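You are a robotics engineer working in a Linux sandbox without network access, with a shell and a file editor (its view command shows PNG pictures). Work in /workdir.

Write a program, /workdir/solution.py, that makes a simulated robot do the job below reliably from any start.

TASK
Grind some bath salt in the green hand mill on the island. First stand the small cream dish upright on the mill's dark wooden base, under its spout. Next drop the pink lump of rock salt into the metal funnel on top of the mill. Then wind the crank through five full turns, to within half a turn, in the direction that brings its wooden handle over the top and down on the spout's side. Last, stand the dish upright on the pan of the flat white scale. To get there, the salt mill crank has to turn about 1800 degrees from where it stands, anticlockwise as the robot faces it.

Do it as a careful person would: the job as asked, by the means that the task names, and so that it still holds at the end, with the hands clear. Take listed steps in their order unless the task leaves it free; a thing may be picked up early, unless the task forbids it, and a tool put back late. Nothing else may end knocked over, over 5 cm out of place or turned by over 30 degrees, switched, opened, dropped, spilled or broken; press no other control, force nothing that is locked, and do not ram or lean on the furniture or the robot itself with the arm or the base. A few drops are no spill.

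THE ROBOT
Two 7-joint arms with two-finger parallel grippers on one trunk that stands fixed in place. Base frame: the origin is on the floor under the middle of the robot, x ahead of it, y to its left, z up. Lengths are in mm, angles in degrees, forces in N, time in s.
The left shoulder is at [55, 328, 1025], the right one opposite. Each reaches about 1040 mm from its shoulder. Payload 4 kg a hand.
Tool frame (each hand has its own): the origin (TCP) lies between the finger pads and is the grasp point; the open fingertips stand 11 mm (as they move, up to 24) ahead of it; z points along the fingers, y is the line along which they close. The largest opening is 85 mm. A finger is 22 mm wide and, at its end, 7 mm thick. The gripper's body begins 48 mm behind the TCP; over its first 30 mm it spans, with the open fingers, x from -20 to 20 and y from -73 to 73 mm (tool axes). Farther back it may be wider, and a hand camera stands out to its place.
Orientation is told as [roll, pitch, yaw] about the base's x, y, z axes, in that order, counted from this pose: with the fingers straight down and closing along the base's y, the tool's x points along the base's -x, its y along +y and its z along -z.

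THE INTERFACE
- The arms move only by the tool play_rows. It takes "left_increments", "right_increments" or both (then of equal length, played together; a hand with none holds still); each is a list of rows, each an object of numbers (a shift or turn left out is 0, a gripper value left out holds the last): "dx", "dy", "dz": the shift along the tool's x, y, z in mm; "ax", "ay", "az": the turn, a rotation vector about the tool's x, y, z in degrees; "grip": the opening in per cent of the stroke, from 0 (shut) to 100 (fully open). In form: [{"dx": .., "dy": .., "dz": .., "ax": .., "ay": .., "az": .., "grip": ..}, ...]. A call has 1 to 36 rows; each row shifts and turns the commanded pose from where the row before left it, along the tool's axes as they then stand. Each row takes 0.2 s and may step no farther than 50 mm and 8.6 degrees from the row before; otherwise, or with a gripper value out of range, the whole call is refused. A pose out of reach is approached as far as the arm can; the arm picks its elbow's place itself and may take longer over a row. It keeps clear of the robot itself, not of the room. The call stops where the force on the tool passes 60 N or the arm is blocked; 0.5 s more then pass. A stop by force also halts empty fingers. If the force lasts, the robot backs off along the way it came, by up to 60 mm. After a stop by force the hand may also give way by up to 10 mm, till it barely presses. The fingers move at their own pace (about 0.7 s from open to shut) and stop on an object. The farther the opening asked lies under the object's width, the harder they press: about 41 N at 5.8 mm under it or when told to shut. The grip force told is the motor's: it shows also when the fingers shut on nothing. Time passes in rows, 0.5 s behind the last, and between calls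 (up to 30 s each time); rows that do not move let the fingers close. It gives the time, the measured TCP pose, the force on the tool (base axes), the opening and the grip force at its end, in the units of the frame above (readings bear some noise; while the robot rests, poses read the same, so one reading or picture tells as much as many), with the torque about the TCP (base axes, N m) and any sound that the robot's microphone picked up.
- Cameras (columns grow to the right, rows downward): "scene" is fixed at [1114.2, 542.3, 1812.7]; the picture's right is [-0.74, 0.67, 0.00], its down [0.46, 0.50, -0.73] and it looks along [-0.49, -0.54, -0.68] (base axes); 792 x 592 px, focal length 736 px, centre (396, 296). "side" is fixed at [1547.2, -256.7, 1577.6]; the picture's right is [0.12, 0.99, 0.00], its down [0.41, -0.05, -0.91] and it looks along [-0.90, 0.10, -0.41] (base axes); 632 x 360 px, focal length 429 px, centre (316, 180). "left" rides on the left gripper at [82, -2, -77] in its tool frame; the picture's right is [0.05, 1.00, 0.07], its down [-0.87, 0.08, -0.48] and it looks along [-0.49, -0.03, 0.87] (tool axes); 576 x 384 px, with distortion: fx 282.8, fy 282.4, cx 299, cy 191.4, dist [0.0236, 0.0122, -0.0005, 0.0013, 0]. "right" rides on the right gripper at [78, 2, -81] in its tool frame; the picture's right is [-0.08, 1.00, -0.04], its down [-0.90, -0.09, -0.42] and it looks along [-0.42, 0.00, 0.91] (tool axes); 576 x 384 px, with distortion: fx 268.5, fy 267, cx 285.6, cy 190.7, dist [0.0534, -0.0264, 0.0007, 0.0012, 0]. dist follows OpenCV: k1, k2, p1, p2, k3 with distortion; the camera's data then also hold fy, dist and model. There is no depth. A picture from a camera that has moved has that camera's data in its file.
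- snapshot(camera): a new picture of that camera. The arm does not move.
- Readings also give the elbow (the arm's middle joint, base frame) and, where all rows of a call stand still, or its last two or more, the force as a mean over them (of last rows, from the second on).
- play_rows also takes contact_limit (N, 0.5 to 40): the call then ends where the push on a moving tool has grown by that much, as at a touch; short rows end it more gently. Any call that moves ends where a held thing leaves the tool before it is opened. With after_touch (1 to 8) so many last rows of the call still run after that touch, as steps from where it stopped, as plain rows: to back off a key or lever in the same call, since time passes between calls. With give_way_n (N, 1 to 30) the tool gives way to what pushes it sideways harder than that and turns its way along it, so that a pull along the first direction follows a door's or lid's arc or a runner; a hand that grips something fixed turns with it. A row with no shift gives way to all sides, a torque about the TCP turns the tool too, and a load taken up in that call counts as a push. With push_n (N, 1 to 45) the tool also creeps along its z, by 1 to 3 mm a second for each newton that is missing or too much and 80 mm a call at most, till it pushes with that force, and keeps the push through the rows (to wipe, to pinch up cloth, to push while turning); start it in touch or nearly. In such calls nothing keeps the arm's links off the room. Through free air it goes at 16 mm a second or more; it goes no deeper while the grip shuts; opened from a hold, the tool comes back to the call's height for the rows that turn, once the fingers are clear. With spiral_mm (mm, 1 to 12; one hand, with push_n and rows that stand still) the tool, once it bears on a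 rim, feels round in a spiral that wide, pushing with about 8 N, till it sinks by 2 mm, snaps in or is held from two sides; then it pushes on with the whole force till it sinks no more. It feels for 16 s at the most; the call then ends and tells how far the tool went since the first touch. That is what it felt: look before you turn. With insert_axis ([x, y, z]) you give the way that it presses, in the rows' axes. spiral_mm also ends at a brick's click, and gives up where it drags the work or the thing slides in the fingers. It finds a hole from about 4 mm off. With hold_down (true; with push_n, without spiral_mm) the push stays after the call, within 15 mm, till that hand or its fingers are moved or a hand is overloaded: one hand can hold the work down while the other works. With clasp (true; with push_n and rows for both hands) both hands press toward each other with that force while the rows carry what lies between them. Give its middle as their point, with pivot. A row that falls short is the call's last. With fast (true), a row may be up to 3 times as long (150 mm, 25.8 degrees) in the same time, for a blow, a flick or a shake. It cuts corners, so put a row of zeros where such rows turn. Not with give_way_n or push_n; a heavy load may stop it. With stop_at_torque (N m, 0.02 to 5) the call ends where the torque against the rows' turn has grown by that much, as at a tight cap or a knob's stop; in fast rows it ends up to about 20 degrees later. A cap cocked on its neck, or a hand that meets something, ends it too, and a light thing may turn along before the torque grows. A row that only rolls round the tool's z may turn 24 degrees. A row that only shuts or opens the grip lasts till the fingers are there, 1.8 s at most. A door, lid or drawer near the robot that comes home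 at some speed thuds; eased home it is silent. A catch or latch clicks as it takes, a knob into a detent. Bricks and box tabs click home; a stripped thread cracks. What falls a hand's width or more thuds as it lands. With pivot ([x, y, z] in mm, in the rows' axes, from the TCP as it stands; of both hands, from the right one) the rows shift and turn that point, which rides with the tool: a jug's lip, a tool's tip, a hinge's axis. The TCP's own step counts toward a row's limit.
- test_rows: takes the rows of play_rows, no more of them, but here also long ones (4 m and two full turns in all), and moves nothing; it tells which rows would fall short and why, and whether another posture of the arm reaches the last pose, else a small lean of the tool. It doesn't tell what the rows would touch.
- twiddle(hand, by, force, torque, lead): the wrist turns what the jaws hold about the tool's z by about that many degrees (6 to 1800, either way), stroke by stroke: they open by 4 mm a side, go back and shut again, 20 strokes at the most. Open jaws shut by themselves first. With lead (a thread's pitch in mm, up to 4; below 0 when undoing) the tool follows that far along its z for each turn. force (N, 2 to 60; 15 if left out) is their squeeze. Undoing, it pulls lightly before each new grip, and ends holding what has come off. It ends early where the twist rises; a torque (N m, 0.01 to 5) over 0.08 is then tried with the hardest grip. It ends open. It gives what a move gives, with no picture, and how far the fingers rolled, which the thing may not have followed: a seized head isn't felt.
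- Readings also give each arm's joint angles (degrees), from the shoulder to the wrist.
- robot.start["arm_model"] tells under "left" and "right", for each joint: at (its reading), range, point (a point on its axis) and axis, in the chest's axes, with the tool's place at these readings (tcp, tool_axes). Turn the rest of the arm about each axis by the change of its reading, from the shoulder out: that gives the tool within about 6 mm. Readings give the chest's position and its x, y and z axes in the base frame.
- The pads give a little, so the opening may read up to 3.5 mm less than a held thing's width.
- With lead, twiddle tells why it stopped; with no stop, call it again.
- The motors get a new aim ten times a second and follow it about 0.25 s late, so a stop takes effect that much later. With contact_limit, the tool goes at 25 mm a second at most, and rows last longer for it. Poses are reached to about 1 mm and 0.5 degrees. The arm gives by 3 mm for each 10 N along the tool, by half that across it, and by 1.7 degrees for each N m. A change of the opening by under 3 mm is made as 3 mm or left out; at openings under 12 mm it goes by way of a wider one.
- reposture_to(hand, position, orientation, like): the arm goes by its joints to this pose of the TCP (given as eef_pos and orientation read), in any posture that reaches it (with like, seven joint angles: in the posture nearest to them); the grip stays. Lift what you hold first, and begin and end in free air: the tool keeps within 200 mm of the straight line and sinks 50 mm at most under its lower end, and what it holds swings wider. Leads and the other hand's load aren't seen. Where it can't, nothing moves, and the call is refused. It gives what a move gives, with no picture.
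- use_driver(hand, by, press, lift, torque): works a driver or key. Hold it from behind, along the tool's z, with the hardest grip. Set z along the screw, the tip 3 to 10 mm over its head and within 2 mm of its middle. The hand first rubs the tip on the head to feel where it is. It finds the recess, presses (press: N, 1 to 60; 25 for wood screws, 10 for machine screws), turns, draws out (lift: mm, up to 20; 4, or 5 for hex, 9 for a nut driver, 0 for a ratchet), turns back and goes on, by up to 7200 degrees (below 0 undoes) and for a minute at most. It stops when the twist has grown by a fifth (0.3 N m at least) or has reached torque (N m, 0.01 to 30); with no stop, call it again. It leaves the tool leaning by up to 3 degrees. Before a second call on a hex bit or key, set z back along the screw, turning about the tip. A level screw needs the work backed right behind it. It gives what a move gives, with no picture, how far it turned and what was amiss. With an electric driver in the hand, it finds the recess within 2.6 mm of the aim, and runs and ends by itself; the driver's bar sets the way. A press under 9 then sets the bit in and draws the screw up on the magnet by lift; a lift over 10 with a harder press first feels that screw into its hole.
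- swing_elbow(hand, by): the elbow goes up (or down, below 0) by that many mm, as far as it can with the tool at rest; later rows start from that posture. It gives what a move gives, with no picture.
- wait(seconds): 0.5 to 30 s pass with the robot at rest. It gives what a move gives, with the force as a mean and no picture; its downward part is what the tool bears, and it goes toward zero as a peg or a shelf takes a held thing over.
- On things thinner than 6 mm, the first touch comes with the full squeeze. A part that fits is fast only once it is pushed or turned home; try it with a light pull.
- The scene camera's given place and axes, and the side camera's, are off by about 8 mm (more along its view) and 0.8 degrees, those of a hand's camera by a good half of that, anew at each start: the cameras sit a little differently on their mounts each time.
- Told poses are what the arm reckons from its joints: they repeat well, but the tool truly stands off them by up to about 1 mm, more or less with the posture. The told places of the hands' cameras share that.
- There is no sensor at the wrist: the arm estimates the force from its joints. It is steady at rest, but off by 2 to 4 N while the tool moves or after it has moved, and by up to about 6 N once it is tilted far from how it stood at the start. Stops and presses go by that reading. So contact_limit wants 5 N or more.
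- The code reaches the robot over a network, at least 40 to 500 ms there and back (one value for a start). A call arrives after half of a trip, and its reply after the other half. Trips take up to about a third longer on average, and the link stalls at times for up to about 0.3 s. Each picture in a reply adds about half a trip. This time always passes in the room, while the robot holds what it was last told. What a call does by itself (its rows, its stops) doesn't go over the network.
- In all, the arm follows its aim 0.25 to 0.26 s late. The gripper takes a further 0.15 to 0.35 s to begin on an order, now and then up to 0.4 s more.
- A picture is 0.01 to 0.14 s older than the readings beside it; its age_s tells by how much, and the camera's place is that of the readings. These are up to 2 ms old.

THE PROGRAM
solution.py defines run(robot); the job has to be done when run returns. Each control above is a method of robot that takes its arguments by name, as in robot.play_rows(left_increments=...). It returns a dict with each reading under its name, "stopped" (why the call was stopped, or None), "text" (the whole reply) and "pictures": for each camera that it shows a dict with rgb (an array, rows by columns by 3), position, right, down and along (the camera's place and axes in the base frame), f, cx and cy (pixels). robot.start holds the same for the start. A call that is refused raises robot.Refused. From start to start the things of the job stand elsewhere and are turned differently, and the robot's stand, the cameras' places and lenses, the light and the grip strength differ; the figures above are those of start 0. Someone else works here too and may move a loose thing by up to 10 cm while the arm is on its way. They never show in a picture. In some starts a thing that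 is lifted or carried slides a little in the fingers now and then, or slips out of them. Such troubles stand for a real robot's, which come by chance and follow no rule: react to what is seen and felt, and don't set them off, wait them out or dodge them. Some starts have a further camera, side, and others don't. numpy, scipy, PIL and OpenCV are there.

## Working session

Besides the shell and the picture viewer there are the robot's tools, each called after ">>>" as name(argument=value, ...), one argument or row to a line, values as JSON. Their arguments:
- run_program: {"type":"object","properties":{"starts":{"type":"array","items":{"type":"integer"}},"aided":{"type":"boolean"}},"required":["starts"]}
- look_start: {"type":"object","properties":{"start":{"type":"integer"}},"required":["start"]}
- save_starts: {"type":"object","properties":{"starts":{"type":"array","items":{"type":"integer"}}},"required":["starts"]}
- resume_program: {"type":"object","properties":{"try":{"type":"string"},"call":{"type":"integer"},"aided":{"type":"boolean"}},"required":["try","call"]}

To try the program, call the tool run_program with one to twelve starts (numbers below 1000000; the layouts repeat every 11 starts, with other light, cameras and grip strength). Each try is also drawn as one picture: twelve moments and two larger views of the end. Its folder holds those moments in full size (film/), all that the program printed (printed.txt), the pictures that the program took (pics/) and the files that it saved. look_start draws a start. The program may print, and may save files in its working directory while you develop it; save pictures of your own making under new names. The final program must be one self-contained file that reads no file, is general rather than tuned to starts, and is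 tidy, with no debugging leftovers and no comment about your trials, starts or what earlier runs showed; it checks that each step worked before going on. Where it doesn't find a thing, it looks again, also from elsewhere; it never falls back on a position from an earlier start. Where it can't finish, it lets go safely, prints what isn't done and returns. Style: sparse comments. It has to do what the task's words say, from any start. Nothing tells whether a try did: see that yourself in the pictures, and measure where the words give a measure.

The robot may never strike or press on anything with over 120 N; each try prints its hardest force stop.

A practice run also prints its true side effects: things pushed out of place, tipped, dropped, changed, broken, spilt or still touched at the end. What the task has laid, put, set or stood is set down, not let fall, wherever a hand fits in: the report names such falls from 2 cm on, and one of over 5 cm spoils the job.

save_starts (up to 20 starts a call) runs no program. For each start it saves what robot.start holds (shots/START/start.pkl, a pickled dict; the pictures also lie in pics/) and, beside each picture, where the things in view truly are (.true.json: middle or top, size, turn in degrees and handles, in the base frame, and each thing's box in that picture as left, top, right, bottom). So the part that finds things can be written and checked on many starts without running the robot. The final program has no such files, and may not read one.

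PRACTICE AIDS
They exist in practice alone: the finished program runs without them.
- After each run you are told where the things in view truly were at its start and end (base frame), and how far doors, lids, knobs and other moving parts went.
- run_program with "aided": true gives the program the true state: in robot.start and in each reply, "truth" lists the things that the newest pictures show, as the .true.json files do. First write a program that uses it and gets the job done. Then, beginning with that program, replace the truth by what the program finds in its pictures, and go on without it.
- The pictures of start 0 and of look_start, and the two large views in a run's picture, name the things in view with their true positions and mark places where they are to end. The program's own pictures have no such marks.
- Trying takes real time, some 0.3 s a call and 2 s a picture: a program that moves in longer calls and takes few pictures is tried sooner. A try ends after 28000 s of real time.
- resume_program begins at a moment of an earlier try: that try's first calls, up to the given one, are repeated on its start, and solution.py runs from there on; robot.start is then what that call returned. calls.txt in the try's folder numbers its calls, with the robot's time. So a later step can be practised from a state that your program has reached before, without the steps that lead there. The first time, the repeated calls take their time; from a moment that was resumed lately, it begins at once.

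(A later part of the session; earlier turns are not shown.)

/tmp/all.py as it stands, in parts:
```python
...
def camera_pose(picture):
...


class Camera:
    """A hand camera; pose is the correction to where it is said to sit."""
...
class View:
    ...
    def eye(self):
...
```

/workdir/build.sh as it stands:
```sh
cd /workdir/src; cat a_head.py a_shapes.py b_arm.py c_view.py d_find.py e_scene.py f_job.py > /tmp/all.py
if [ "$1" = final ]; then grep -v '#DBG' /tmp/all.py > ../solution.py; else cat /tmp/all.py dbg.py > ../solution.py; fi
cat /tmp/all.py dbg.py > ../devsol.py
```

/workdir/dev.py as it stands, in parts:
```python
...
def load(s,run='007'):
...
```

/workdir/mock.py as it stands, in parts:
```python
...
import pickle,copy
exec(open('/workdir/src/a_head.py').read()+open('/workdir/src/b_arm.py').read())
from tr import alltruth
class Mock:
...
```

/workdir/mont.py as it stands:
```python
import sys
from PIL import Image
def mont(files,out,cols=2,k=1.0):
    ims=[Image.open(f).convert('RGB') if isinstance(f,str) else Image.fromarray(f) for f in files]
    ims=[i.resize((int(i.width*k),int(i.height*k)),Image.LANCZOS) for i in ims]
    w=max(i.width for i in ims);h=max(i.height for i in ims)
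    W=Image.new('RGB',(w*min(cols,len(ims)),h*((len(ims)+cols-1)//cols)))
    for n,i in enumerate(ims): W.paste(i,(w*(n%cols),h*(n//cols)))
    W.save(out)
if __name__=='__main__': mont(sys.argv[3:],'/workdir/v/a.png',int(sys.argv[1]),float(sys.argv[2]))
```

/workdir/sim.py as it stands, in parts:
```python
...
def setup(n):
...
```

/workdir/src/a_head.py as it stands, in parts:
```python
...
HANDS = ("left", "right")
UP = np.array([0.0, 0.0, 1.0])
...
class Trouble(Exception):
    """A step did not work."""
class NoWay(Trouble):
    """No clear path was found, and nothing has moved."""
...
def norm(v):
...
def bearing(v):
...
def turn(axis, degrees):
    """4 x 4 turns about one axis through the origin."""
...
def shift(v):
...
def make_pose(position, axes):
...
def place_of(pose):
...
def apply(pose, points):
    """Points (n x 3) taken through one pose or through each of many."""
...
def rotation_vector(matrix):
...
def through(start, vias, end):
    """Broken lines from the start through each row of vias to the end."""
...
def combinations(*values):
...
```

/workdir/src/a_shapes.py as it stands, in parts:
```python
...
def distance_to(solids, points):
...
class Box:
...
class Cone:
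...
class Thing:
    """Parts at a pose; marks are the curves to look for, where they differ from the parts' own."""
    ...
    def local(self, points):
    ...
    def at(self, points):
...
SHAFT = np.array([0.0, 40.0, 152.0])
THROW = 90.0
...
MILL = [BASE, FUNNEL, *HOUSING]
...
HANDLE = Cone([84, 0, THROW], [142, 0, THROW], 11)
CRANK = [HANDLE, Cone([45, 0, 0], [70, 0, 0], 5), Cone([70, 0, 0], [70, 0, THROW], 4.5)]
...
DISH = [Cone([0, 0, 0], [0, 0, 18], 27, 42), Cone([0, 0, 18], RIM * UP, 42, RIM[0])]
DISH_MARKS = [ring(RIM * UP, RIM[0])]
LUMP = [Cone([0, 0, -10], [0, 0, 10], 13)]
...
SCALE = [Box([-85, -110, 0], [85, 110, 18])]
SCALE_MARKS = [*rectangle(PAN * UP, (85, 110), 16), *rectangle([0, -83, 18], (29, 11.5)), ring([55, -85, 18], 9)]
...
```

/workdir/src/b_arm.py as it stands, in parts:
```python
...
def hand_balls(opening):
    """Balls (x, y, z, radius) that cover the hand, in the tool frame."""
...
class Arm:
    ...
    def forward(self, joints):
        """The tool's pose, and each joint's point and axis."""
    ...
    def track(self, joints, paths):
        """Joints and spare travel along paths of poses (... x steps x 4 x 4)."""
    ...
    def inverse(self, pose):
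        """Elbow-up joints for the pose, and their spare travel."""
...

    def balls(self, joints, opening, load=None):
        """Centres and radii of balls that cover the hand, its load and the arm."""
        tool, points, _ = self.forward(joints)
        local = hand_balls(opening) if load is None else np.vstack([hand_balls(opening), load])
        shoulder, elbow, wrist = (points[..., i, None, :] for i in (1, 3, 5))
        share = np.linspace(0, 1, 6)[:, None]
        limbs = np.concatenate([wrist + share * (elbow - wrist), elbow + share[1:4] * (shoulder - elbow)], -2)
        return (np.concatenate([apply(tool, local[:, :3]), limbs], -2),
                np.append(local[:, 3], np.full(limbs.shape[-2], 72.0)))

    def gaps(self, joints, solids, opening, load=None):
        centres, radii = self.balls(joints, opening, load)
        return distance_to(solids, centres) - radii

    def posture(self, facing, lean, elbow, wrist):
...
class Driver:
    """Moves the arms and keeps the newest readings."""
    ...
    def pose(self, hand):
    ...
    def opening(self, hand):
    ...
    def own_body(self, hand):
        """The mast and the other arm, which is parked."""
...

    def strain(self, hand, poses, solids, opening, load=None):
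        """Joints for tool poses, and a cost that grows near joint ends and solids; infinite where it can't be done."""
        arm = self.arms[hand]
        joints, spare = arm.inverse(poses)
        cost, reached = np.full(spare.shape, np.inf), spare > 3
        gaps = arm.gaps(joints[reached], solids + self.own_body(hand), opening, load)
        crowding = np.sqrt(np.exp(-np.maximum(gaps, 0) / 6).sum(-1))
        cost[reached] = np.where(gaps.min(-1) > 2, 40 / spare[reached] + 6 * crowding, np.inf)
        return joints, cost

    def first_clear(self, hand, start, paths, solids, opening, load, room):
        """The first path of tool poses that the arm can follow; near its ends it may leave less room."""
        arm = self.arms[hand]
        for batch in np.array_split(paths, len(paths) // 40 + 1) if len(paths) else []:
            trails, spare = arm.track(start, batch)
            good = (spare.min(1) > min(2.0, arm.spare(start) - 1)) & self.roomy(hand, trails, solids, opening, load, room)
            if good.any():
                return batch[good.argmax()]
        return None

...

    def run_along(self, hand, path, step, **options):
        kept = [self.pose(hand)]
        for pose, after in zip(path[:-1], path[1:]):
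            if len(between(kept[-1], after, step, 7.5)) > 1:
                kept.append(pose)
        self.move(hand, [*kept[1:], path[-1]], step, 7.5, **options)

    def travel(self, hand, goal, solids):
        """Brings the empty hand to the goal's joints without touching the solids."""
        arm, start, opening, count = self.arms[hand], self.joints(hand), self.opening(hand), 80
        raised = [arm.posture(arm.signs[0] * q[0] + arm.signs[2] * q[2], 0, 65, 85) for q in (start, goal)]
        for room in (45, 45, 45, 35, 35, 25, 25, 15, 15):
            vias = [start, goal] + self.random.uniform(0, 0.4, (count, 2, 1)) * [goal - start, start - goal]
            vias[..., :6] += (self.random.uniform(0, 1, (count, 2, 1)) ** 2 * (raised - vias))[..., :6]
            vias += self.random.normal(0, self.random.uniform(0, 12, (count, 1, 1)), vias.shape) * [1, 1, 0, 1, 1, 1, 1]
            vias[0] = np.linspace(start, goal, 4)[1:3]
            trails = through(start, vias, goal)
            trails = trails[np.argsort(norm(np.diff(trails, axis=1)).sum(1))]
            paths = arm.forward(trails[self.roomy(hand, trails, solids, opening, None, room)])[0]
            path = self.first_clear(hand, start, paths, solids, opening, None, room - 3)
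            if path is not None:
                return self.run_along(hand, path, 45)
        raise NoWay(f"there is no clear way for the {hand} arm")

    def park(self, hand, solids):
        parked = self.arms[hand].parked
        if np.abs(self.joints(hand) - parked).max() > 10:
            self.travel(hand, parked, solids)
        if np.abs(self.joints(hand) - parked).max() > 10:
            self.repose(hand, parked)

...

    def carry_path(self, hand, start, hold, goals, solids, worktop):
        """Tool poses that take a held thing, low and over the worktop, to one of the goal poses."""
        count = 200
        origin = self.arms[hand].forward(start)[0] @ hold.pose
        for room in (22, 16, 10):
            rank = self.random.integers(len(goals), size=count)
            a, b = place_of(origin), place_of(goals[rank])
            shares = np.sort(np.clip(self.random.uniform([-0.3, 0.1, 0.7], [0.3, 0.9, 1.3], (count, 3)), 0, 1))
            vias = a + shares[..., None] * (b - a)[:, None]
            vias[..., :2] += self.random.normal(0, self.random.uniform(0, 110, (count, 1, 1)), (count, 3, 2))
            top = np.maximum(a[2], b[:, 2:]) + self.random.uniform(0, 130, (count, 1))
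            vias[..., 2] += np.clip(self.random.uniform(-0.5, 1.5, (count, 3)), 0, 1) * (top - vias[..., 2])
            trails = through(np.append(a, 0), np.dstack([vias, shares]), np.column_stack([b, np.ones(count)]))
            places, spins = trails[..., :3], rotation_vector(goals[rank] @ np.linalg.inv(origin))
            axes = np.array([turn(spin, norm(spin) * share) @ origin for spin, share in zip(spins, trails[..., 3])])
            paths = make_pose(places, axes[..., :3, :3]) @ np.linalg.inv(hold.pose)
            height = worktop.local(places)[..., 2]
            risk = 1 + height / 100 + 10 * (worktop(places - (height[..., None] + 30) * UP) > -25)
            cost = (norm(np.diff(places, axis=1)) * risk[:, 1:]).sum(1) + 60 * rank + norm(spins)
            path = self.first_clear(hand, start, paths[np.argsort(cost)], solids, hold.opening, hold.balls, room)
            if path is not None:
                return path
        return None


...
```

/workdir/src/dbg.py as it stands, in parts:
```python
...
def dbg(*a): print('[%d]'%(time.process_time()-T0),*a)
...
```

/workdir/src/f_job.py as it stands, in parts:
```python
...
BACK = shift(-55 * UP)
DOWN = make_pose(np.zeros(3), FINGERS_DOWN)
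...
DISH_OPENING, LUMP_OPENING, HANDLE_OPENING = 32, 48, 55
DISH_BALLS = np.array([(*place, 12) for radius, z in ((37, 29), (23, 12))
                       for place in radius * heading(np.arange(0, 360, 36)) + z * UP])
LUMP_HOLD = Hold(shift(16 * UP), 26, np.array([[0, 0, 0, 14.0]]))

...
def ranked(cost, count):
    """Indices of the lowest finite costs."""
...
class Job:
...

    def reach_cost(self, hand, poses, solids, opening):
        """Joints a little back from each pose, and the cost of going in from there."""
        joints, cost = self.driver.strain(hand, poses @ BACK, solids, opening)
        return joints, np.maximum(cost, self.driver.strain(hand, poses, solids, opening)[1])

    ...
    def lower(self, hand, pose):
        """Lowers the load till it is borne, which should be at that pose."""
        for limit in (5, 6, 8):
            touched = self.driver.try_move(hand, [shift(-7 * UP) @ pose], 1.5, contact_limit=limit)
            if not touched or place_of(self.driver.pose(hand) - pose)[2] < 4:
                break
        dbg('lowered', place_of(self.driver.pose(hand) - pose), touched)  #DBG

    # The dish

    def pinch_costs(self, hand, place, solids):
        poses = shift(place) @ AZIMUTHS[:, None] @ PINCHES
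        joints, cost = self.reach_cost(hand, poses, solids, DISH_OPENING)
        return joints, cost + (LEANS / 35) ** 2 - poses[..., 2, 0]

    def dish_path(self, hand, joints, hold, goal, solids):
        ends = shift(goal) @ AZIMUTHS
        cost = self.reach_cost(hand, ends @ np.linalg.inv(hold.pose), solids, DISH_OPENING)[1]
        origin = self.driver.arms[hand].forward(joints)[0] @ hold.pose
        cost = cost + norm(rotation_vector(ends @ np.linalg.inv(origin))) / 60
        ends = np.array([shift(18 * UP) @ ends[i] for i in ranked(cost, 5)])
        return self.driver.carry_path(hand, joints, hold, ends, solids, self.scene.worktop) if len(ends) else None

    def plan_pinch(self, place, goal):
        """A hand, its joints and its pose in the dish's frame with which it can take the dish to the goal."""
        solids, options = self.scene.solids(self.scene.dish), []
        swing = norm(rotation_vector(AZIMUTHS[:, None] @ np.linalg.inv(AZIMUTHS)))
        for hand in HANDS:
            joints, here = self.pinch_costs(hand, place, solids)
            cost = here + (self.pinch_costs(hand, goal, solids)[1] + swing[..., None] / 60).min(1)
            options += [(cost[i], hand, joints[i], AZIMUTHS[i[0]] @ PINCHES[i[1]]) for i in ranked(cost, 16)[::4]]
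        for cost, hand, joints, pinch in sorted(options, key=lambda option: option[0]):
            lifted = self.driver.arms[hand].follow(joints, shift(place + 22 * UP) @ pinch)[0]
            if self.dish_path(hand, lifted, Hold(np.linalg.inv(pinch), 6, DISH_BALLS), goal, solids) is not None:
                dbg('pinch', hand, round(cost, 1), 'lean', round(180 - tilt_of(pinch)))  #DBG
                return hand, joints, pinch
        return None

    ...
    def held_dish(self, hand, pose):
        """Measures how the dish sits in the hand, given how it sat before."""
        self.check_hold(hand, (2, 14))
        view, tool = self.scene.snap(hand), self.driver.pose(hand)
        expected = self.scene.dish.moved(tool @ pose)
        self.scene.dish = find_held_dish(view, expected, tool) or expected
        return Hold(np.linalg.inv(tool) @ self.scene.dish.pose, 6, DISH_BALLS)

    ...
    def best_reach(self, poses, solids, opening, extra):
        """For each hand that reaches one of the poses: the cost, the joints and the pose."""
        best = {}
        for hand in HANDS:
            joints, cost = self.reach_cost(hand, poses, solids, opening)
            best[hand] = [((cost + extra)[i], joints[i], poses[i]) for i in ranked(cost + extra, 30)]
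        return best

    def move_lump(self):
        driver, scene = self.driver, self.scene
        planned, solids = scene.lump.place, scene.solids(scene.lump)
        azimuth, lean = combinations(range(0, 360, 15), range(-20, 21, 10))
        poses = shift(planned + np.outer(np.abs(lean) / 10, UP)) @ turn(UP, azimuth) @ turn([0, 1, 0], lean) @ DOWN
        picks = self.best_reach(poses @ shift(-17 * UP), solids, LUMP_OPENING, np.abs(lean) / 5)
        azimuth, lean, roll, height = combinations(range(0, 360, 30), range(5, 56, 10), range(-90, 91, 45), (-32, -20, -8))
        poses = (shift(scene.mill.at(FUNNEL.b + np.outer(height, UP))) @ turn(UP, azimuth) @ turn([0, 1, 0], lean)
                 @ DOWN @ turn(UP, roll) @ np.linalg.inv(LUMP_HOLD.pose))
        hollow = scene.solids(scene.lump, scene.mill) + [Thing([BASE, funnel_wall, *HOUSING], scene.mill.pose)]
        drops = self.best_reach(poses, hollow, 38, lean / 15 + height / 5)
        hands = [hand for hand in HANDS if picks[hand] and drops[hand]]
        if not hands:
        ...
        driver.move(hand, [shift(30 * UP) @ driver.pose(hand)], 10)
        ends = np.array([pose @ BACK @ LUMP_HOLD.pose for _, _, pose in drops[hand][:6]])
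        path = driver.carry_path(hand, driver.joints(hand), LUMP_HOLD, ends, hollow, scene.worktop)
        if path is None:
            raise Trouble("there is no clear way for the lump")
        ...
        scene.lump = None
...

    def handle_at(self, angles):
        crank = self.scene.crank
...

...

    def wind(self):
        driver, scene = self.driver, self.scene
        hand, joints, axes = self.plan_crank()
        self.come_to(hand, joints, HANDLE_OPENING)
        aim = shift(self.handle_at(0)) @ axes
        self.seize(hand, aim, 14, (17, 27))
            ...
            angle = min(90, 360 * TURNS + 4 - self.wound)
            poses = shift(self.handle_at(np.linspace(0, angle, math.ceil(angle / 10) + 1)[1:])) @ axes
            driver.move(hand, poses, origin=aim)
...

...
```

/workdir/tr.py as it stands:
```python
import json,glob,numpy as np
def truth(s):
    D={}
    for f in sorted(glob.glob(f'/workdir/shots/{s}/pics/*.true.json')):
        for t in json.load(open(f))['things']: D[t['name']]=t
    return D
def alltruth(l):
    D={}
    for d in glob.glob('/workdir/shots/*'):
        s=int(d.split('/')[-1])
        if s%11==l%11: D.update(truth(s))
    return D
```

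```bash
cd /workdir; export OMP_NUM_THREADS=1 OPENBLAS_NUM_THREADS=1; python3 sim.py 1 2 3 4 5 > v/o1.txt 2>&1 & python3 sim.py 6 7 8 9 10 > v/o2.txt 2>&1; wait; cat v/o1.txt v/o2.txt; grep -h 'crank plan' /tmp/sim?.txt /tmp/sim10.txt | cut -d' ' -f4- | paste - -; grep PIC /tmp/sim0.txt | cut -d' ' -f6- | uniq -c
```

```text
1 cpu 11 t 212 calls 95 pics 31 {'gap': 8.0, 'fall': [('dL', 9), ('lL', 247)]} ['pinch left 7.3 lean 32']
     Not done: gave up
     TROUBLE neither hand can follow the crank round
2 cpu 11 t 276 calls 131 pics 31 {'gap': 7.4, 'fall': [('dR', 9), ('lR', 247), 'cR', ('dR', 11)]} ['pinch right 7.9 lean 32', 'pinch right 8.5 lean 32']
3 cpu 222 t 504 calls 196 pics 47 {'gap': -1.5, 'fall': [('dR', 9), ('lR', 235), 'cR', ('dR', 38), ('dL', 67), ('dR', -7)]} ['pinch right 9.8 lean 32', 'pinch right 9.1 lean 32', 'pinch right 6.4 lean 19', 'pinch right 6.6 lean 19', 'pinch right 6.5 lean 19', 'pinch right 10.8 lean 46', 'pinch right 8.6 lean 32', 'pinch right 6.4 lean 19', 'pinch left 14.9 lean 61', 'pinch right 6.4 lean 19', 'pinch right 6.6 lean 19', 'pinch right 6.5 lean 19', 'pinch right 10.8 lean 46', 'pinch right 13.1 lean 61', 'pinch right 10.8 lean 46']
     Not done: gave up
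     TROUBLE neither hand can take the dish there
     TROUBLE there is no clear way for the dish
     TROUBLE there is no clear way for the right arm
4 cpu 12 t 310 calls 134 pics 31 {'gap': 7.0, 'fall': [('dL', 9), ('lL', 247), 'cL', ('dR', 11)]} ['pinch left 6.8 lean 32', 'pinch right 11.1 lean 46']
5 cpu 10 t 273 calls 129 pics 31 {'gap': 7.2, 'fall': [('dR', 9), ('lR', 247), 'cR', ('dR', 11)]} ['pinch right 7.5 lean 32', 'pinch right 8.3 lean 32']
6 cpu 77 t 473 calls 206 pics 45 {'gap': 1.6, 'fall': [('dL', 22), ('dL', 51), ('dR', -7), ('dL', 9), ('lR', 247), 'cL', ('dL', -7), ('dR', 11)]} ['pinch left 11.2 lean 32', 'pinch left 8.4 lean 32', 'pinch left 8.1 lean 32', 'pinch right 6.3 lean 32', 'pinch left 8.8 lean 32', 'pinch right 9.3 lean 46', 'pinch left 8.6 lean 46', 'pinch right 9.3 lean 46']
     TROUBLE there is no clear way for the dish
7 cpu 12 t 310 calls 136 pics 31 {'gap': 7.3, 'fall': [('dL', 9), ('lL', 235), 'cL', ('dR', 11)]} ['pinch left 7.7 lean 32', 'pinch right 9.0 lean 32']
8 cpu 25 t 346 calls 155 pics 35 {'gap': 7.0, 'fall': [('dL', 9), ('lL', 234), 'cR', ('dL', -7), ('dR', 11)]} ['pinch left 6.9 lean 32', 'pinch right 12.8 lean 46', 'pinch left 7.7 lean 32', 'pinch right 12.8 lean 46']
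9 cpu 39 t 484 calls 207 pics 47 {'gap': -1.6, 'fall': [('dL', 9), ('lR', 247), 'cR', ('dR', 38), ('dR', 67), ('dL', -7), ('dR', 11)]} ['pinch left 9.1 lean 46', 'pinch right 10.5 lean 46', 'pinch right 16.8 lean 46', 'pinch right 7.4 lean 32', 'pinch left 8.9 lean 46', 'pinch right 7.4 lean 32']
     TROUBLE there is no clear way for the dish
10 cpu 11 t 319 calls 135 pics 31 {'gap': 7.0, 'fall': [('dL', 9), ('lL', 247), 'cL', ('dL', 11)]} ['pinch left 7.2 lean 32', 'pinch left 10.3 lean 46']
left [(2.9, 50.0, -45.0, 0.0)]	right [(2.7, 50.0, -15.0, 0.0)]
left []	right []
left []	right []
left []	right []
left []	right []
left [(3.5, 30.0, 75.0, 180.0)]	right [(2.7, 50.0, -30.0, 0.0)]
left [(2.9, 60.0, 60.0, 0.0)]	right [(2.8, 50.0, 45.0, 0.0)]
left [(3.8, 20.0, 75.0, 180.0)]	right []
left []	right [(3.6, 30.0, 60.0, 180.0)]
left [(2.7, 50.0, 0.0, 0.0)]	right [(2.7, 50.0, -60.0, 0.0)]
left [(3.1, 30.0, 60.0, 180.0)]	right [(3.5, 30.0, 75.0, 180.0)]
left [(2.9, 50.0, 15.0, 0.0)]	right [(2.5, 50.0, 0.0, 0.0)]
left [(2.9, 50.0, 60.0, 0.0)]	right [(2.6, 60.0, -15.0, 0.0)]
left [(3.0, 30.0, 45.0, 180.0)]	right [(4.1, 40.0, 75.0, 180.0)]
```

```bash
cd /workdir; cat > t10.py <<'E'
import sys; a=sys.argv[1:]; sys.argv=sys.argv[:1]
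from sim import *
for n in map(int,a):
    W=setup(n); R=Mock(n%11); d=Driver(R); m=W['mill']; hub=m.pose@shift(SHAFT)
    print(m.place,bearing(m.pose[:3,0]))
    for h in HANDS:
      for flip in (0,180):
        rolls=np.arange(-90,91,15); print(h,flip,rolls)
        for lean in (0,10,20,30,50,70):
            axes=make_pose(np.zeros(3),m.pose[:3,:3])@turn([1,0,0],rolls)@turn([0,1,0],lean)@DOWN@turn(UP,flip)@shift(-3*UP)
            sp=[];g=[]
            for th in range(0,360,30):
                c=Thing(CRANK[1:],hub@turn([1,0,0],th)); q,s=d.arms[h].inverse(shift(c.at([122,0,90]))@axes); sp.append(s)
                g.append(d.arms[h].gaps(q,[m,c,Thing([Box([-836,-210,-500],[2000,2000,0]),Box([-836,210,0],[2000,2000,162])],W['scale'].pose)],22).min(-1))
            sp=np.min(sp,0); g=np.min(g,0)
            if (sp>-20).any(): print('  ',lean,' '.join('%3d/%3d'%(x,y) if x>-99 else '      .' for x,y in zip(sp,g)))
E
python3 t10.py 1
```

```text
[739. 519. 902.] -101.0
left 0 [-90 -75 -60 -45 -30 -15   0  15  30  45  60  75  90]
   0       .       .       .       .       .       .       .       .   7/-39  23/-39  29/-39  20/-39  16/-39
   10       .       .       .       .       .       .       .       .  11/-20  25/-20  25/-32  16/-20  11/-20
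   20       .       .       .       .       .       .       .       .  13/ -8   3/ -7  -3/-18  15/ -2  10/ -9
   30       .       .       .       .       .       .       .       .  13/ -2  -4/ -4  -3/ -4  16/ -2  12/ -9
   50       .       .       .       .       .       .       .       .  12/ -3  -4/ -4  -3/ -4  16/ -2  25/ -9
   70       .       .       .       .       .       .       .       .   2/ -3  -4/ -3  -3/ -2   1/  0  19/ -9
left 180 [-90 -75 -60 -45 -30 -15   0  15  30  45  60  75  90]
   0       .       .       .       .       .       .       .       .   7/ -4   4/ -4  -3/-13  20/ -2  16/ -9
   10       .       .       .       .       .       .       .       .  11/ -3  25/ -4  -1/ -4  16/ -2  11/ -9
   20       .       .       .       .       .       .       .       .  13/ -3  26/ -4  23/ -3  15/ -1  10/ -9
   30       .       .       .       .       .       .       .       .  13/ -2  26/ -4  25/ -4  16/ -2  12/ -9
   50       .       .       .       .       .       .       .       .  12/ -3  21/ -4  28/ -4  28/ -2  25/ -9
   70       .       .       .       .       .       .       .       .   2/ -9  10/ -3  15/-10  18/-15  19/-16
right 0 [-90 -75 -60 -45 -30 -15   0  15  30  45  60  75  90]
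right 180 [-90 -75 -60 -45 -30 -15   0  15  30  45  60  75  90]
```

```bash
cd /workdir; python3 - <<'E'
s=open('src/b_arm.py').read()
i=s.index('    def first_clear('); j=s.index('    def run_along(')
s=s[:i]+'''    def faults(self, hand, start, paths, solids, hold, room):
        """How far each path of tool poses falls short of room and of joint travel; near its ends less room will do."""
        arm = self.arms[hand]
        trails, spare = arm.track(start, paths)
        centres, radii = arm.balls(trails, hold.opening, hold.balls)
        gaps = distance_to(solids + self.own_body(hand), centres) - radii
        first, last = (gaps[:, [i]].min(-1, keepdims=True) - 2 + 0.12 * norm(centres - centres[:, [i]]) for i in (0, -1))
        wanted = np.minimum(room, np.minimum(first, np.maximum(last, 0)))
        stiff = np.clip(min(2.5, arm.spare(start) - 1) - spare, 0, 30)
        return (np.maximum(wanted - gaps, 0).max(-1) + stiff).sum(1)

    def best_path(self, hand, start, build, vias, scatter, solids, hold, room):
        """Varies the best vias till the path built from them is free of faults; None if none is."""
        for share in np.linspace(1, 0.4, 10):
            paths, cost = build(vias)
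            faults = self.faults(hand, start, paths, solids, hold, share * room)
            order = np.lexsort((cost, faults))
            if not faults[order[0]]:
                return paths[order[0]]
            vias = vias[np.resize(order[:8], len(vias))]
            vias[8:] += self.random.normal(0, self.random.uniform(0.1, 1, (len(vias) - 8, 1, 1)) * scatter, vias[8:].shape)
        return None

'''+s[j:]
i=s.index('    def travel('); j=s.index('    def park(')
s=s[:i]+'''    def travel(self, hand, goal, solids):
        """Brings the empty hand to the goal's joints without touching the solids."""
        arm, start, count = self.arms[hand], self.joints(hand), 60

        def build(vias):
            trails = through(start, vias, goal)
            return arm.forward(trails)[0], norm(np.diff(trails, axis=1)).sum(1)

        raised = [arm.posture(arm.signs[0] * q[0] + arm.signs[2] * q[2], 0, 65, 85) for q in (start, goal)]
        vias = [start, goal] + self.random.uniform(0, 0.4, (count, 2, 1)) * [goal - start, start - goal]
        vias[..., :6] += (self.random.uniform(0, 1, (count, 2, 1)) ** 2 * (raised - vias))[..., :6]
        vias[0] = np.linspace(start, goal, 4)[1:3]
        path = self.best_path(hand, start, build, vias, [8, 8, 0, 12, 15, 15, 25], solids, Hold(self.opening(hand)), 45)
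        if path is None:
            raise NoWay(f"there is no clear way for the {hand} arm")
        self.run_along(hand, path, 45)

'''+s[j:]
i=s.index('    def carry_path(')
s=s[:i]+'''    def carry_path(self, hand, start, hold, goal, solids, worktop):
        """Tool poses that take a held thing to its goal pose, if it can be done low and over the worktop."""
        origin, count = self.arms[hand].forward(start)[0] @ hold.pose, 100
        a, b, spin = place_of(origin), place_of(goal), rotation_vector(goal @ np.linalg.inv(origin))

        def build(vias):
            trails = through(np.append(a, 0), vias, np.append(b, 1))
            places, axes = trails[..., :3], turn(spin, norm(spin) * trails[..., 3]) @ origin
            height = worktop.local(places)[..., 2]
            risk = 1 + height / 100 + 10 * (worktop(places - (height[..., None] + 30) * UP) > -25)
            cost = (norm(np.diff(places, axis=1)) * risk[:, 1:]).sum(1)
            return make_pose(places, axes[..., :3, :3]) @ np.linalg.inv(hold.pose), cost

        shares = np.sort(np.clip(self.random.uniform([-0.3, 0.1, 0.7], [0.3, 0.9, 1.3], (count, 3)), 0, 1))
        vias = np.dstack([a + shares[..., None] * (b - a), shares])
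        detour = self.random.normal(0, 110, (count, 1, 2)) + self.random.normal(0, 70, (count, 3, 2))
        vias[..., :2] += detour * self.random.uniform(0, 1, (count, 1, 1))
        top = max(a[2], b[2]) + self.random.uniform(0, 130, (count, 1))
        vias[..., 2] += np.clip(self.random.uniform(-0.5, 1.5, (count, 3)), 0, 1) * (top - vias[..., 2])
        return self.best_path(hand, start, build, vias, [70, 70, 30, 0.25], solids, hold, 22)


class Hold:
    """The fingers' opening, and the pose and the covering balls of what they hold."""

    def __init__(self, opening, pose=np.eye(4), balls=np.zeros((0, 4))):
        self.opening, self.pose = opening, pose
        self.balls = np.column_stack([apply(pose, balls[:, :3]), balls[:, 3]])


'''
s=s.replace('''    def gaps(self, joints, solids, opening, load=None):
        centres, radii = self.balls(joints, opening, load)
''','''    def gaps(self, joints, solids, opening):
        centres, radii = self.balls(joints, Hold(opening))
''').replace('def balls(self, joints, opening, load=None)','def balls(self, joints, hold)').replace('hand_balls(opening) if load is None else np.vstack([hand_balls(opening), load])','np.vstack([hand_balls(hold.opening), hold.balls])').replace('arm.balls(trails, hold.opening, hold.balls)','arm.balls(trails, hold)').replace('poses, solids, opening, load=None)','poses, solids, opening)').replace('self.own_body(hand), opening, load)','self.own_body(hand), opening)')
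open('src/b_arm.py','w').write(s)
s=open('src/f_job.py').read()
s=s.replace('Hold(shift(16 * UP), 26,','Hold(26, shift(16 * UP),').replace('Hold(np.linalg.inv(pinch), 6, DISH_BALLS)','Hold(6, np.linalg.inv(pinch), DISH_BALLS)').replace('Hold(np.linalg.inv(tool) @ self.scene.dish.pose, 6, DISH_BALLS)','Hold(6, np.linalg.inv(tool) @ self.scene.dish.pose, DISH_BALLS)')
s=s.replace('''        ends = np.array([shift(18 * UP) @ ends[i] for i in ranked(cost, 5)])
        return self.driver.carry_path(hand, joints, hold, ends, solids, self.scene.worktop) if len(ends) else None
''','''        return self.carry_path(hand, joints, hold, [shift(18 * UP) @ ends[i] for i in ranked(cost, 3)[::2]], solids)
''')
s=s.replace('''    # The dish
''','''    def carry_path(self, hand, joints, hold, goals, solids):
        paths = (self.driver.carry_path(hand, joints, hold, goal, solids, self.scene.worktop) for goal in goals)
        return next((path for path in paths if path is not None), None)

    # The dish
''')
s=s.replace('''        ends = np.array([pose @ BACK @ LUMP_HOLD.pose for _, _, pose in drops[hand][:6]])
        path = driver.carry_path(hand, driver.joints(hand), LUMP_HOLD, ends, hollow, scene.worktop)
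''','''        drops = sorted(drops[hand], key=lambda drop: drop[0] + np.abs(drop[1] - driver.joints(hand)).max() / 60)
        ends = [pose @ BACK @ LUMP_HOLD.pose for _, _, pose in drops[:12:3]]
        path = self.carry_path(hand, driver.joints(hand), LUMP_HOLD, ends, hollow)
''')
s=s.replace('lean / 15 + height / 5)','lean / 15 + height / 2)').replace('(-32, -20, -8)','(-28, -18, -8)').replace('ranked(cost + extra, 30)','ranked(cost + extra, 60)')
i=s.index('    def handle_at'); j=s.index('    def wind(')
s=s[:i]+'''    def round_crank(self, grip, angles):
        """Tool poses that keep a grip on the handle as the crank turns on by these angles."""
        return shift(self.scene.crank.at(apply(turn([1, 0, 0], angles), [HANDLE.b])[..., 0, :])) @ grip

    def plan_crank(self):
        """A hand, its joints and a grip with which it can follow the handle all the way round."""
        scene, options = self.scene, []
        lean, roll, flip, deep = combinations(range(10, 91, 10), range(-105, 106, 15), (0, 180), (0, 1))
        grips = (make_pose(np.zeros(3), scene.mill.pose[:3, :3]) @ shift(np.outer(-12 - 12 * deep, [1, 0, 0]))
                 @ turn([1, 0, 0], roll) @ turn([0, 1, 0], lean) @ DOWN @ turn(UP, flip) @ shift(np.outer(8 * deep - 13, UP)))
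        solids = scene.solids(scene.crank) + [Thing([Cone([65, 0, 0], [75, 0, 0], THROW + 6)], scene.crank.pose)]
        circle = self.round_crank(grips, np.arange(0, 360, 22.5)[:, None])
        for hand in HANDS:
            joints, cost = self.reach_cost(hand, circle[0], solids, HANDLE_OPENING)
            cost = np.maximum(cost, self.driver.strain(hand, circle, solids, 22)[1].max(0)) - 0.5 * grips[:, 2, 0] - deep
            options += [(cost[i], hand, joints[i], grips[i]) for i in ranked(cost, 1)]
            dbg('crank plan', hand, [(round(cost[i], 1), lean[i], roll[i], flip[i], deep[i]) for i in ranked(cost, 1)])  #DBG
        if not options:
            raise Trouble("neither hand can follow the crank round")
        return min(options, key=lambda option: option[0])[1:]

'''+s[j:]
s=s.replace('hand, joints, axes = self.plan_crank()','hand, joints, grip = self.plan_crank()').replace('shift(self.handle_at(0)) @ axes','self.round_crank(grip, 0)').replace('shift(self.handle_at(np.linspace(0, angle, math.ceil(angle / 10) + 1)[1:])) @ axes','self.round_crank(grip, np.linspace(0, angle, math.ceil(angle / 10) + 1)[1:])')
open('src/f_job.py','w').write(s)
E
cat > simall.sh <<'E'
export OMP_NUM_THREADS=1 OPENBLAS_NUM_THREADS=1; sh build.sh; seq $1 $2 | xargs -P2 -n1 python3 sim.py 2>&1 | sed "s/pinch //g; s/'//g"
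E
sh simall.sh 0 10;  grep -h 'crank plan' /tmp/sim1.txt
```

```text
1 cpu 10 t 291 calls 131 pics 31 {gap: 5.6, fall: [(dL, 9), (lL, 237), cL, (dL, 11)]} [left 7.3 lean 32, left 10.1 lean 46]
0 cpu 12 t 326 calls 138 pics 31 {gap: 5.7, fall: [(dL, 9), (lR, 236), cR, (dR, 11)]} [left 7.1 lean 32, right 10.7 lean 46]
2 cpu 10 t 278 calls 131 pics 31 {gap: 5.4, fall: [(dR, 9), (lR, 227), cR, (dR, 11)]} [right 7.9 lean 32, right 8.5 lean 32]
3 cpu 13 t 351 calls 141 pics 31 {gap: 7.3, fall: [(dR, 9), (lR, 227), cL, (dR, 11)]} [right 8.6 lean 32, right 9.1 lean 32]
4 cpu 11 t 306 calls 132 pics 31 {gap: 7.0, fall: [(dL, 9), (lL, 227), cL, (dR, 11)]} [left 6.8 lean 32, right 11.1 lean 46]
5 cpu 10 t 273 calls 130 pics 31 {gap: 5.7, fall: [(dR, 9), (lR, 237), cR, (dR, 11)]} [right 7.5 lean 32, right 8.3 lean 32]
6 cpu 15 t 356 calls 146 pics 31 {gap: 1.7, fall: [(dL, 9), (lR, 247), cR, (dR, 11)]} [left 8.7 lean 46, right 13.3 lean 61]
7 cpu 11 t 312 calls 135 pics 31 {gap: 7.3, fall: [(dL, 9), (lL, 227), cL, (dR, 11)]} [left 7.7 lean 32, right 9.0 lean 32]
9 cpu 13 t 345 calls 144 pics 31 {gap: 7.1, fall: [(dL, 9), (lR, 247), cR, (dR, 11)]} [left 9.1 lean 46, right 10.5 lean 46]
8 cpu 14 t 323 calls 141 pics 31 {gap: 7.4, fall: [(dL, 9), (lL, 226), cR, (dR, 11)]} [left 6.9 lean 32, right 12.9 lean 61]
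10 cpu 11 t 324 calls 136 pics 31 {gap: 7.0, fall: [(dL, 9), (lL, 227), cL, (dL, 11)]} [left 7.2 lean 32, left 10.3 lean 46]
[6] crank plan left [(5.2, 20.0, 75.0, 180.0, 0.0)]
[6] crank plan right []
```

>>> run_program(
  starts=[33,35],
)

```text
start 33: the program ran to its end; ended at 482 s after 229 calls; force stops 0; side effects: none; picture: runs/008_start33/film.png
truly, at the start (base frame, mm): salt dish middle [604.0, -116.0, 917.0], turned 88.0 degrees; stand under the mill's chute top [638.0, 258.0, 912.0], turned -167.0 degrees; rock salt lump middle [744.0, -172.0, 906.0], turned 101.0 degrees; salt mill middle [648.0, 216.0, 1024.0], turned -167.0 degrees; salt mill crank middle [560.0, 155.0, 1123.0], turned to 0.0 degrees (shut 0.0, open 360.0); herb scale pan top [814.0, -489.0, 914.0], turned -85.0 degrees; granite pestle middle [640.0, -327.0, 914.0], turned 93.0 degrees
truly, at the end (base frame, mm): salt dish middle [620.0, 223.0, 933.0], turned 107.0 degrees; stand under the mill's chute top [618.0, 219.0, 912.0], turned -152.0 degrees; rock salt lump middle [-31108.0, 38621.0, -100003.0], turned 151.0 degrees; salt mill middle [639.0, 181.0, 1024.0], turned -152.0 degrees; salt mill crank middle [600.0, 43.0, 1089.0], turned to 662.6 degrees (shut 0.0, open 360.0); herb scale pan top [814.0, -489.0, 914.0], turned -85.0 degrees; resin tear middle [776.0, -85.0, 909.0], turned -177.0 degrees; resin tear middle [819.0, -105.0, 909.0], turned 178.0 degrees; lump tray middle [830.0, -84.0, 905.0], turned -27.0 degrees
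truly, parts that move: salt mill crank turns from 0 (shut) to 360 (open) degrees: 0 at the start, -0.4 to 662.6 on the way, 662.6 at the end; herb scale tare button slides from 0 (shut) to 2 (open) mm: -0 at the start, -0 to -0 on the way, -0 at the end; salt drawer slides from 0 (shut) to 274 (open) mm: 0 at the start, 0 to 0 on the way, 0 at the end; sachets drawer slides from 0 (shut) to 274 (open) mm: 0 at the start, 0 to 0 on the way, 0 at the end; labels drawer slides from 0 (shut) to 274 (open) mm: -0 at the start, -0 to -0 on the way, -0 at the end

start 35: the program ran to its end; ended at 187 s after 106 calls; force stops 0; side effects: none; picture: runs/008_start35/film.png
truly, at the start (base frame, mm): salt dish middle [543.0, -305.0, 912.0], turned 116.0 degrees; stand under the mill's chute top [687.0, -93.0, 907.0], turned -145.0 degrees; rock salt lump middle [463.0, -487.0, 901.0], turned -137.0 degrees; salt mill middle [711.0, -128.0, 1020.0], turned -145.0 degrees; salt mill crank middle [653.0, -217.0, 1119.0], turned to 0.0 degrees (shut 0.0, open 360.0); herb scale pan top [231.0, -739.0, 909.0], turned -139.0 degrees; granite pestle middle [258.0, -503.0, 909.0], turned 39.0 degrees; resin tear middle [569.0, -449.0, 904.0], turned 95.0 degrees; resin tear middle [550.0, -493.0, 904.0], turned 90.0 degrees; resin tear middle [530.0, -536.0, 904.0], turned 121.0 degrees; lump tray middle [572.0, -503.0, 900.0], turned -115.0 degrees; granite mortar middle [404.0, -618.0, 927.0], turned 41.0 degrees
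truly, at the end (base frame, mm): salt dish middle [543.0, -305.0, 912.0], turned 116.0 degrees; stand under the mill's chute top [687.0, -93.0, 907.0], turned -145.0 degrees; rock salt lump middle [463.0, -487.0, 901.0], turned -137.0 degrees; salt mill middle [711.0, -128.0, 1020.0], turned -145.0 degrees; salt mill crank middle [653.0, -217.0, 1119.0], turned to 0.0 degrees (shut 0.0, open 360.0); herb scale pan top [231.0, -739.0, 909.0], turned -139.0 degrees
truly, parts that move: salt mill crank turns from 0 (shut) to 360 (open) degrees: 0 at the start, 0 to 0 on the way, 0 at the end
```

```bash
cd /workdir; grep -v '^   [0-9]' runs/008_start35/printed.txt | cut -c1-220 | tail -32; echo; grep -v '^   [0-9]' runs/008_start33/printed.txt | grep -v 'PIC' | cut -c1-330 | head -42
```

```text
   PIC 0 left get_ready/explore/sweep
   PIC 1 left get_ready/explore/sweep
   PIC 2 left get_ready/explore/sweep
   PIC 3 right get_ready/explore/sweep
   PIC 4 right get_ready/explore/sweep
   PIC 5 right get_ready/explore/sweep
[3] mill [60. 38. 33.]
[6] scale [ 8.  8. 25. 24. 16. 12. 27. 33.  8.  7. 17. 21. 24. 23. 21. 20.]
   PIC 6 left get_ready/explore/sweep
   PIC 7 left get_ready/explore/sweep
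   PIC 8 left get_ready/explore/sweep
   PIC 9 right get_ready/explore/sweep
   PIC 10 right get_ready/explore/sweep
   PIC 11 right get_ready/explore/sweep
[13] scale [23. 20.  7.  8. 14. 15.  9. 10. 21. 20. 13. 14. 29. 32. 16. 21.]
   PIC 12 left get_ready/explore/sweep
   PIC 13 left get_ready/explore/sweep
   PIC 14 left get_ready/explore/sweep
   PIC 15 left get_ready/explore/sweep
   PIC 16 right get_ready/explore/sweep
   PIC 17 right get_ready/explore/sweep
   PIC 18 right get_ready/explore/sweep
   PIC 19 right get_ready/explore/sweep
[25] scale [23. 22.  6.  7.  7.  9. 16. 17. 12. 12. 13. 15. 13. 15. 23. 24.]
Not done: the scale is not to be seen
SCENE mill [ 708.9 -129.5  897.2] -145.2 0.988; [array([-0.6, -3.4,  7. ]), array([-1.4, -6.7, -2.9])] None
[25] END
                                                                                                                                                                                                                            

[4] mill [63. 43. 38.]
[8] scale [45. 68. 18. 18. 17. 20. 19. 21. 19. 20. 23. 21. 26. 27. 26. 25.]
[14] crank 0.52
[15] dish [77. 27. 26.]
[15] dish [78. 15. 16. 17.]
[16] lump [([745.0, -175.0], 28), ([649.0, -282.0], 14), ([940.0, 314.0], 7)]
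[16] lump [([745.0, -172.0], 15), ([640.0, -283.0], 7), ([834.0, -122.0], 2)]
SCENE mill [646.9 215.4 896.8] -167.1 0.999; SCENE crank [ 655.8  176.4 1048.7] -167.1 0.999; SCENE dish [ 603.8 -116.5  896.8] 0.0 1.001; SCENE lump [ 745.2 -171.9  906.8] 0.0 1.0; SCENE scale [ 794.5 -490.   897.4] -85.1 1.001; SCENE worktop [1035.5 -469.3  896.8] -85.3 1.0; [array([-3.8, -0.4, -3.4]), array([ 2. , -0.1, -1.7]
[17] STEP dish_under_spout 0
[18] pinch left 7.2 lean 32
[19] dish [70. 14. 11. 10. 16. 12.]
[19] held 0.6 [-2.7  0.7 -0. ] tilt 2.8
[19] held 0.74 [ 8.3 -1.9 -1.2] tilt 9.6
[19] lowered [ 0.6 -0.3 -0.1] stopped in row 10 (left hand): the force on the tool changed by as much as was asked; the commanded pose now lies on the row's line, as far along as the tool got
[19] dish [80. 21. 22.]
[19] STEP lump_in_funnel 0
[20] lump [([744.0, -176.0], 15), ([639.0, -284.0], 8), ([705.0, -284.0], 4)]
[21] STEP five_turns 0
[22] crank 0.53
[22] mill again 0.64 [-0.  -0.1  0.2]
[23] crank plan left [(1.5, 40.0, -30.0, 0.0, 0.0)]
[23] crank plan right [(1.2, 50.0, -15.0, 0.0, 0.0)]
TROUBLE the right arm stopped (stopped in row 7 (right hand): the held thing left the tool; the commanded pose is now the measured one)
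[23] STEP five_turns 1
[25] crank 0.44
[25] mill again 0.46 [ -5.  -16.6   0.1]
[26] crank plan left [(1.4, 50.0, -15.0, 0.0, 0.0)]
[26] crank plan right [(1.2, 50.0, 0.0, 0.0, 0.0)]
TROUBLE the right arm stopped (stopped in row 9 (right hand): the held thing left the tool; the commanded pose is now the measured one)
[26] STEP five_turns 2
[28] crank 0.47
[28] mill again 0.63 [-1.8 -3.5 -0.4]
[28] crank plan left [(1.3, 60.0, -30.0, 0.0, 0.0)]
[29] crank plan right [(1.1, 50.0, 0.0, 0.0, 0.0)]
TROUBLE the right arm stopped (stopped in row 8 (right hand): the held thing left the tool; the commanded pose is now the measured one)
[29] STEP five_turns 3
[31] crank 0.53
[31] mill again 0.62 [ -2.  -15.2  -0.3]
[31] crank plan left [(1.3, 70.0, -15.0, 0.0, 0.0)]
[32] crank plan right [(1.2, 50.0, 15.0, 0.0, 0.0)]
TROUBLE the right arm stopped (stopped in row 5 (right hand): the held thing left the tool; the commanded pose is now the measured one)
Not done: gave up
```

```bash
cd /workdir; sed -n '/crank plan left/,$p' runs/008_start33/printed.txt | grep -B9 TROUBLE | cut -c1-125; cat >> dev.py <<'E'
import glob
def loadrun(s,run=None):
    d=sorted(glob.glob(f'/workdir/runs/{run or "*"}_start{s}'))[-1]
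    sh,cal=pickle.load(open(d+'/shots.pkl','rb')); cams={}; V=[]
    for x in sh:
        h=x['cam']
        if h not in cams: cams[h]=Camera(x['pic'],x['tool']); cams[h].pose=cal[h]
        v=View(cams[h],x['pic']['rgb'],camera_pose(x['pic']),x['opening']); v.tag=x['tag']; v.hand=h; v.raw=x['pic']['rgb']; v.tool=x['tool']; v.opening=x['opening']
        sp=dict(mill=(MILL,None),crank=(CRANK,None),dish=(DISH,DISH_MARKS),lump=(LUMP,None),scale=(SCALE,SCALE_MARKS))
        v.th={n:Thing(sp[n][0],p,sp[n][1],k) for n,(p,k) in x['things'].items() if n in sp}; V.append(v)
    return V
E
cat > pv.py <<'E'
from dev import *
# pv.py cols k start:i,j,k ...
ims=[]
for a in sys.argv[3:]:
    s,ii=a.split(':'); V=loadrun(s)
    for i in ([int(i) for i in ii.split(',')] if ii[0] in '-0123456789' else [i for i,v in enumerate(V) if v.tag.endswith(ii)]):
        im=V[i].raw.copy(); cv2.putText(im,f'{s}:{i} '+V[i].tag[-34:],(4,20),0,.7,(255,0,255),2); ims.append(im)
mont(ims,'v/a.png',int(sys.argv[1]),float(sys.argv[2]))
E
python3 pv.py 4 .75 33:13,14,15,16,17,18,19,22,23,24,27,31
```

```text
   273.5 L repose [391.7, 607.2, 1325.8] F [2.9, -0.9, 0.6] w 85.2 0.0 q [-21, -1, 19, 62, 0, 88, 0]  
   276.7 R 12 [480.6, 125.0, 1181.1] F [-0.5, 0.7, 0.1] w 54.8 0.1 q [47, 14, -17, 88, 50, 44, -82]  
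   PIC 22 right five_turns/wind/come_to
   279.1 R 1 [481.7, 124.8, 1181.2] F [0.3, 0.5, -0.9] w 54.8 0.1 q [47, 14, -17, 87, 49, 45, -82]  
   282.1 R 11 [520.0, 142.7, 1146.2] F [0.3, -0.1, -0.4] w 54.8 0.1 q [46, 20, -15, 86, 53, 39, -84]  
   284.1 R 3 [519.8, 142.7, 1146.7] F [0.2, 0.6, -0.6] w 22.0 25.4 q [46, 20, -15, 86, 53, 39, -84]  
   286.6 R 9 [500.0, 233.0, 1060.8] F [0.8, 3.6, 4.0] w 21.6 25.0 q [59, 32, -8, 82, 64, 39, -102]  
   289.0 R 9 [513.9, 148.4, 956.9] F [-4.5, 7.9, -6.7] w 22.0 25.9 q [58, 32, 2, 104, 97, 22, -138]  
   290.9 R 9 [538.6, 67.2, 1014.1] F [-0.6, 0.9, 0.1] w 13.6 0.0 q [51, 22, 4, 110, 94, 16, -128] stopped in row 7 (right han
TROUBLE the right arm stopped (stopped in row 7 (right hand): the held thing left the tool; the commanded pose is now the mea
--
   333.3 R 3 [433.6, 81.5, 1235.8] F [-0.7, 0.4, -0.8] w 55.2 0.1 q [35, -1, -19, 98, 25, 30, 11]  
   334.4 L 1 [392.2, 606.8, 1325.6] F [2.5, -2.1, 0.2] w 85.2 0.0 q [-23, 0, 17, 62, 0, 88, 0]  
   335.9 L repose [392.4, 606.8, 1324.6] F [2.3, -4.2, 0.3] w 85.2 0.0 q [-23, 0, 17, 63, 0, 88, 0]  
   338.6 R 9 [492.2, 77.0, 1007.2] F [0.1, 0.9, 1.1] w 55.2 0.0 q [90, 26, 44, 111, 55, 12, -88]  
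   PIC 26 right five_turns/wind/come_to
   340.9 R 1 [491.0, 76.1, 1007.2] F [0.0, 0.2, -1.0] w 55.2 0.0 q [90, 26, 44, 112, 56, 12, -88]  
   344.0 R 12 [530.9, 88.9, 972.0] F [-0.2, 1.5, 0.1] w 55.2 0.0 q [83, 33, 42, 108, 54, 7, -88]  
   345.9 R 3 [531.1, 88.5, 971.6] F [0.9, -1.0, -0.6] w 22.8 25.4 q [82, 33, 42, 108, 54, 6, -87]  
   348.3 R 9 [550.4, 33.7, 1078.7] F [0.2, 1.5, -0.4] w 12.0 0.0 q [63, 16, 20, 103, 44, 21, -62] stopped in row 9 (right han
TROUBLE the right arm stopped (stopped in row 9 (right hand): the held thing left the tool; the commanded pose is now the mea
--
   394.9 R 5 [517.3, 11.9, 1064.9] F [-0.3, 0.2, -1.2] w 55.2 0.0 q [66, 12, 23, 112, 54, 16, -71]  
   PIC 30 right five_turns/wind/come_to
   397.3 R 1 [518.2, 10.8, 1065.5] F [1.3, 0.5, -0.5] w 55.2 0.0 q [66, 12, 22, 112, 54, 17, -71]  
   400.1 R 11 [556.5, 28.0, 1029.6] F [-0.1, 0.0, 0.6] w 55.2 0.2 q [64, 20, 26, 109, 56, 9, -74]  
   402.0 R 3 [556.7, 26.7, 1030.5] F [-0.1, -2.2, -0.6] w 22.0 26.1 q [63, 20, 25, 109, 56, 10, -74]  
   404.5 R 9 [536.3, 77.6, 1150.4] F [2.2, -6.4, 5.9] w 22.0 25.9 q [56, 15, 6, 91, 39, 35, -54]  
   406.9 R 9 [494.3, 184.3, 1090.1] F [0.4, -3.7, 2.9] w 22.0 25.8 q [69, 26, 9, 86, 48, 37, -72]  
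   409.4 R 9 [507.7, 141.2, 969.6] F [-3.4, 7.7, -7.4] w 21.6 24.5 q [77, 32, 28, 104, 70, 13, -100]  
   411.6 R 9 [552.5, 38.8, 1007.5] F [-0.3, 0.6, -0.3] w 11.6 0.1 q [68, 23, 30, 111, 76, 6, -97] stopped in row 8 (right han
TROUBLE the right arm stopped (stopped in row 8 (right hand): the held thing left the tool; the commanded pose is now the mea
--
   456.7 L repose [392.7, 606.1, 1324.8] F [1.8, -2.5, 0.6] w 85.2 0.1 q [-25, -1, 14, 63, 1, 88, 0]  
   465.5 R 36 [518.9, 36.2, 1038.7] F [0.1, 1.8, -0.8] w 55.2 0.0 q [46, 20, -13, 110, 84, 39, -94]  
   466.3 R 1 [502.2, 45.3, 1005.8] F [0.7, -0.6, 0.2] w 55.2 0.1 q [46, 22, -13, 113, 90, 35, -96]  
   PIC 34 right five_turns/wind/come_to
   468.7 R 1 [503.6, 45.6, 1004.6] F [1.1, 1.2, -0.4] w 55.2 0.1 q [46, 22, -13, 113, 89, 35, -94]  
   472.4 R 11 [544.5, 57.6, 971.0] F [0.2, 0.6, -0.4] w 55.2 0.1 q [44, 29, -11, 110, 98, 33, -101]  
   474.9 R 3 [544.4, 57.7, 970.9] F [0.8, 1.4, -0.1] w 22.0 25.7 q [44, 29, -11, 110, 98, 33, -101]  
   477.4 R 9 [571.0, 5.5, 1082.8] F [1.6, 1.6, -6.6] w 22.0 25.4 q [32, 17, -15, 104, 68, 29, -63]  
   478.8 R 9 [550.0, 43.9, 1136.1] F [0.4, 0.7, -1.1] w 11.6 0.1 q [35, 16, -20, 95, 59, 40, -54] stopped in row 5 (right han
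TROUBLE the right arm stopped (stopped in row 5 (right hand): the held thing left the tool; the commanded pose is now the mea
```

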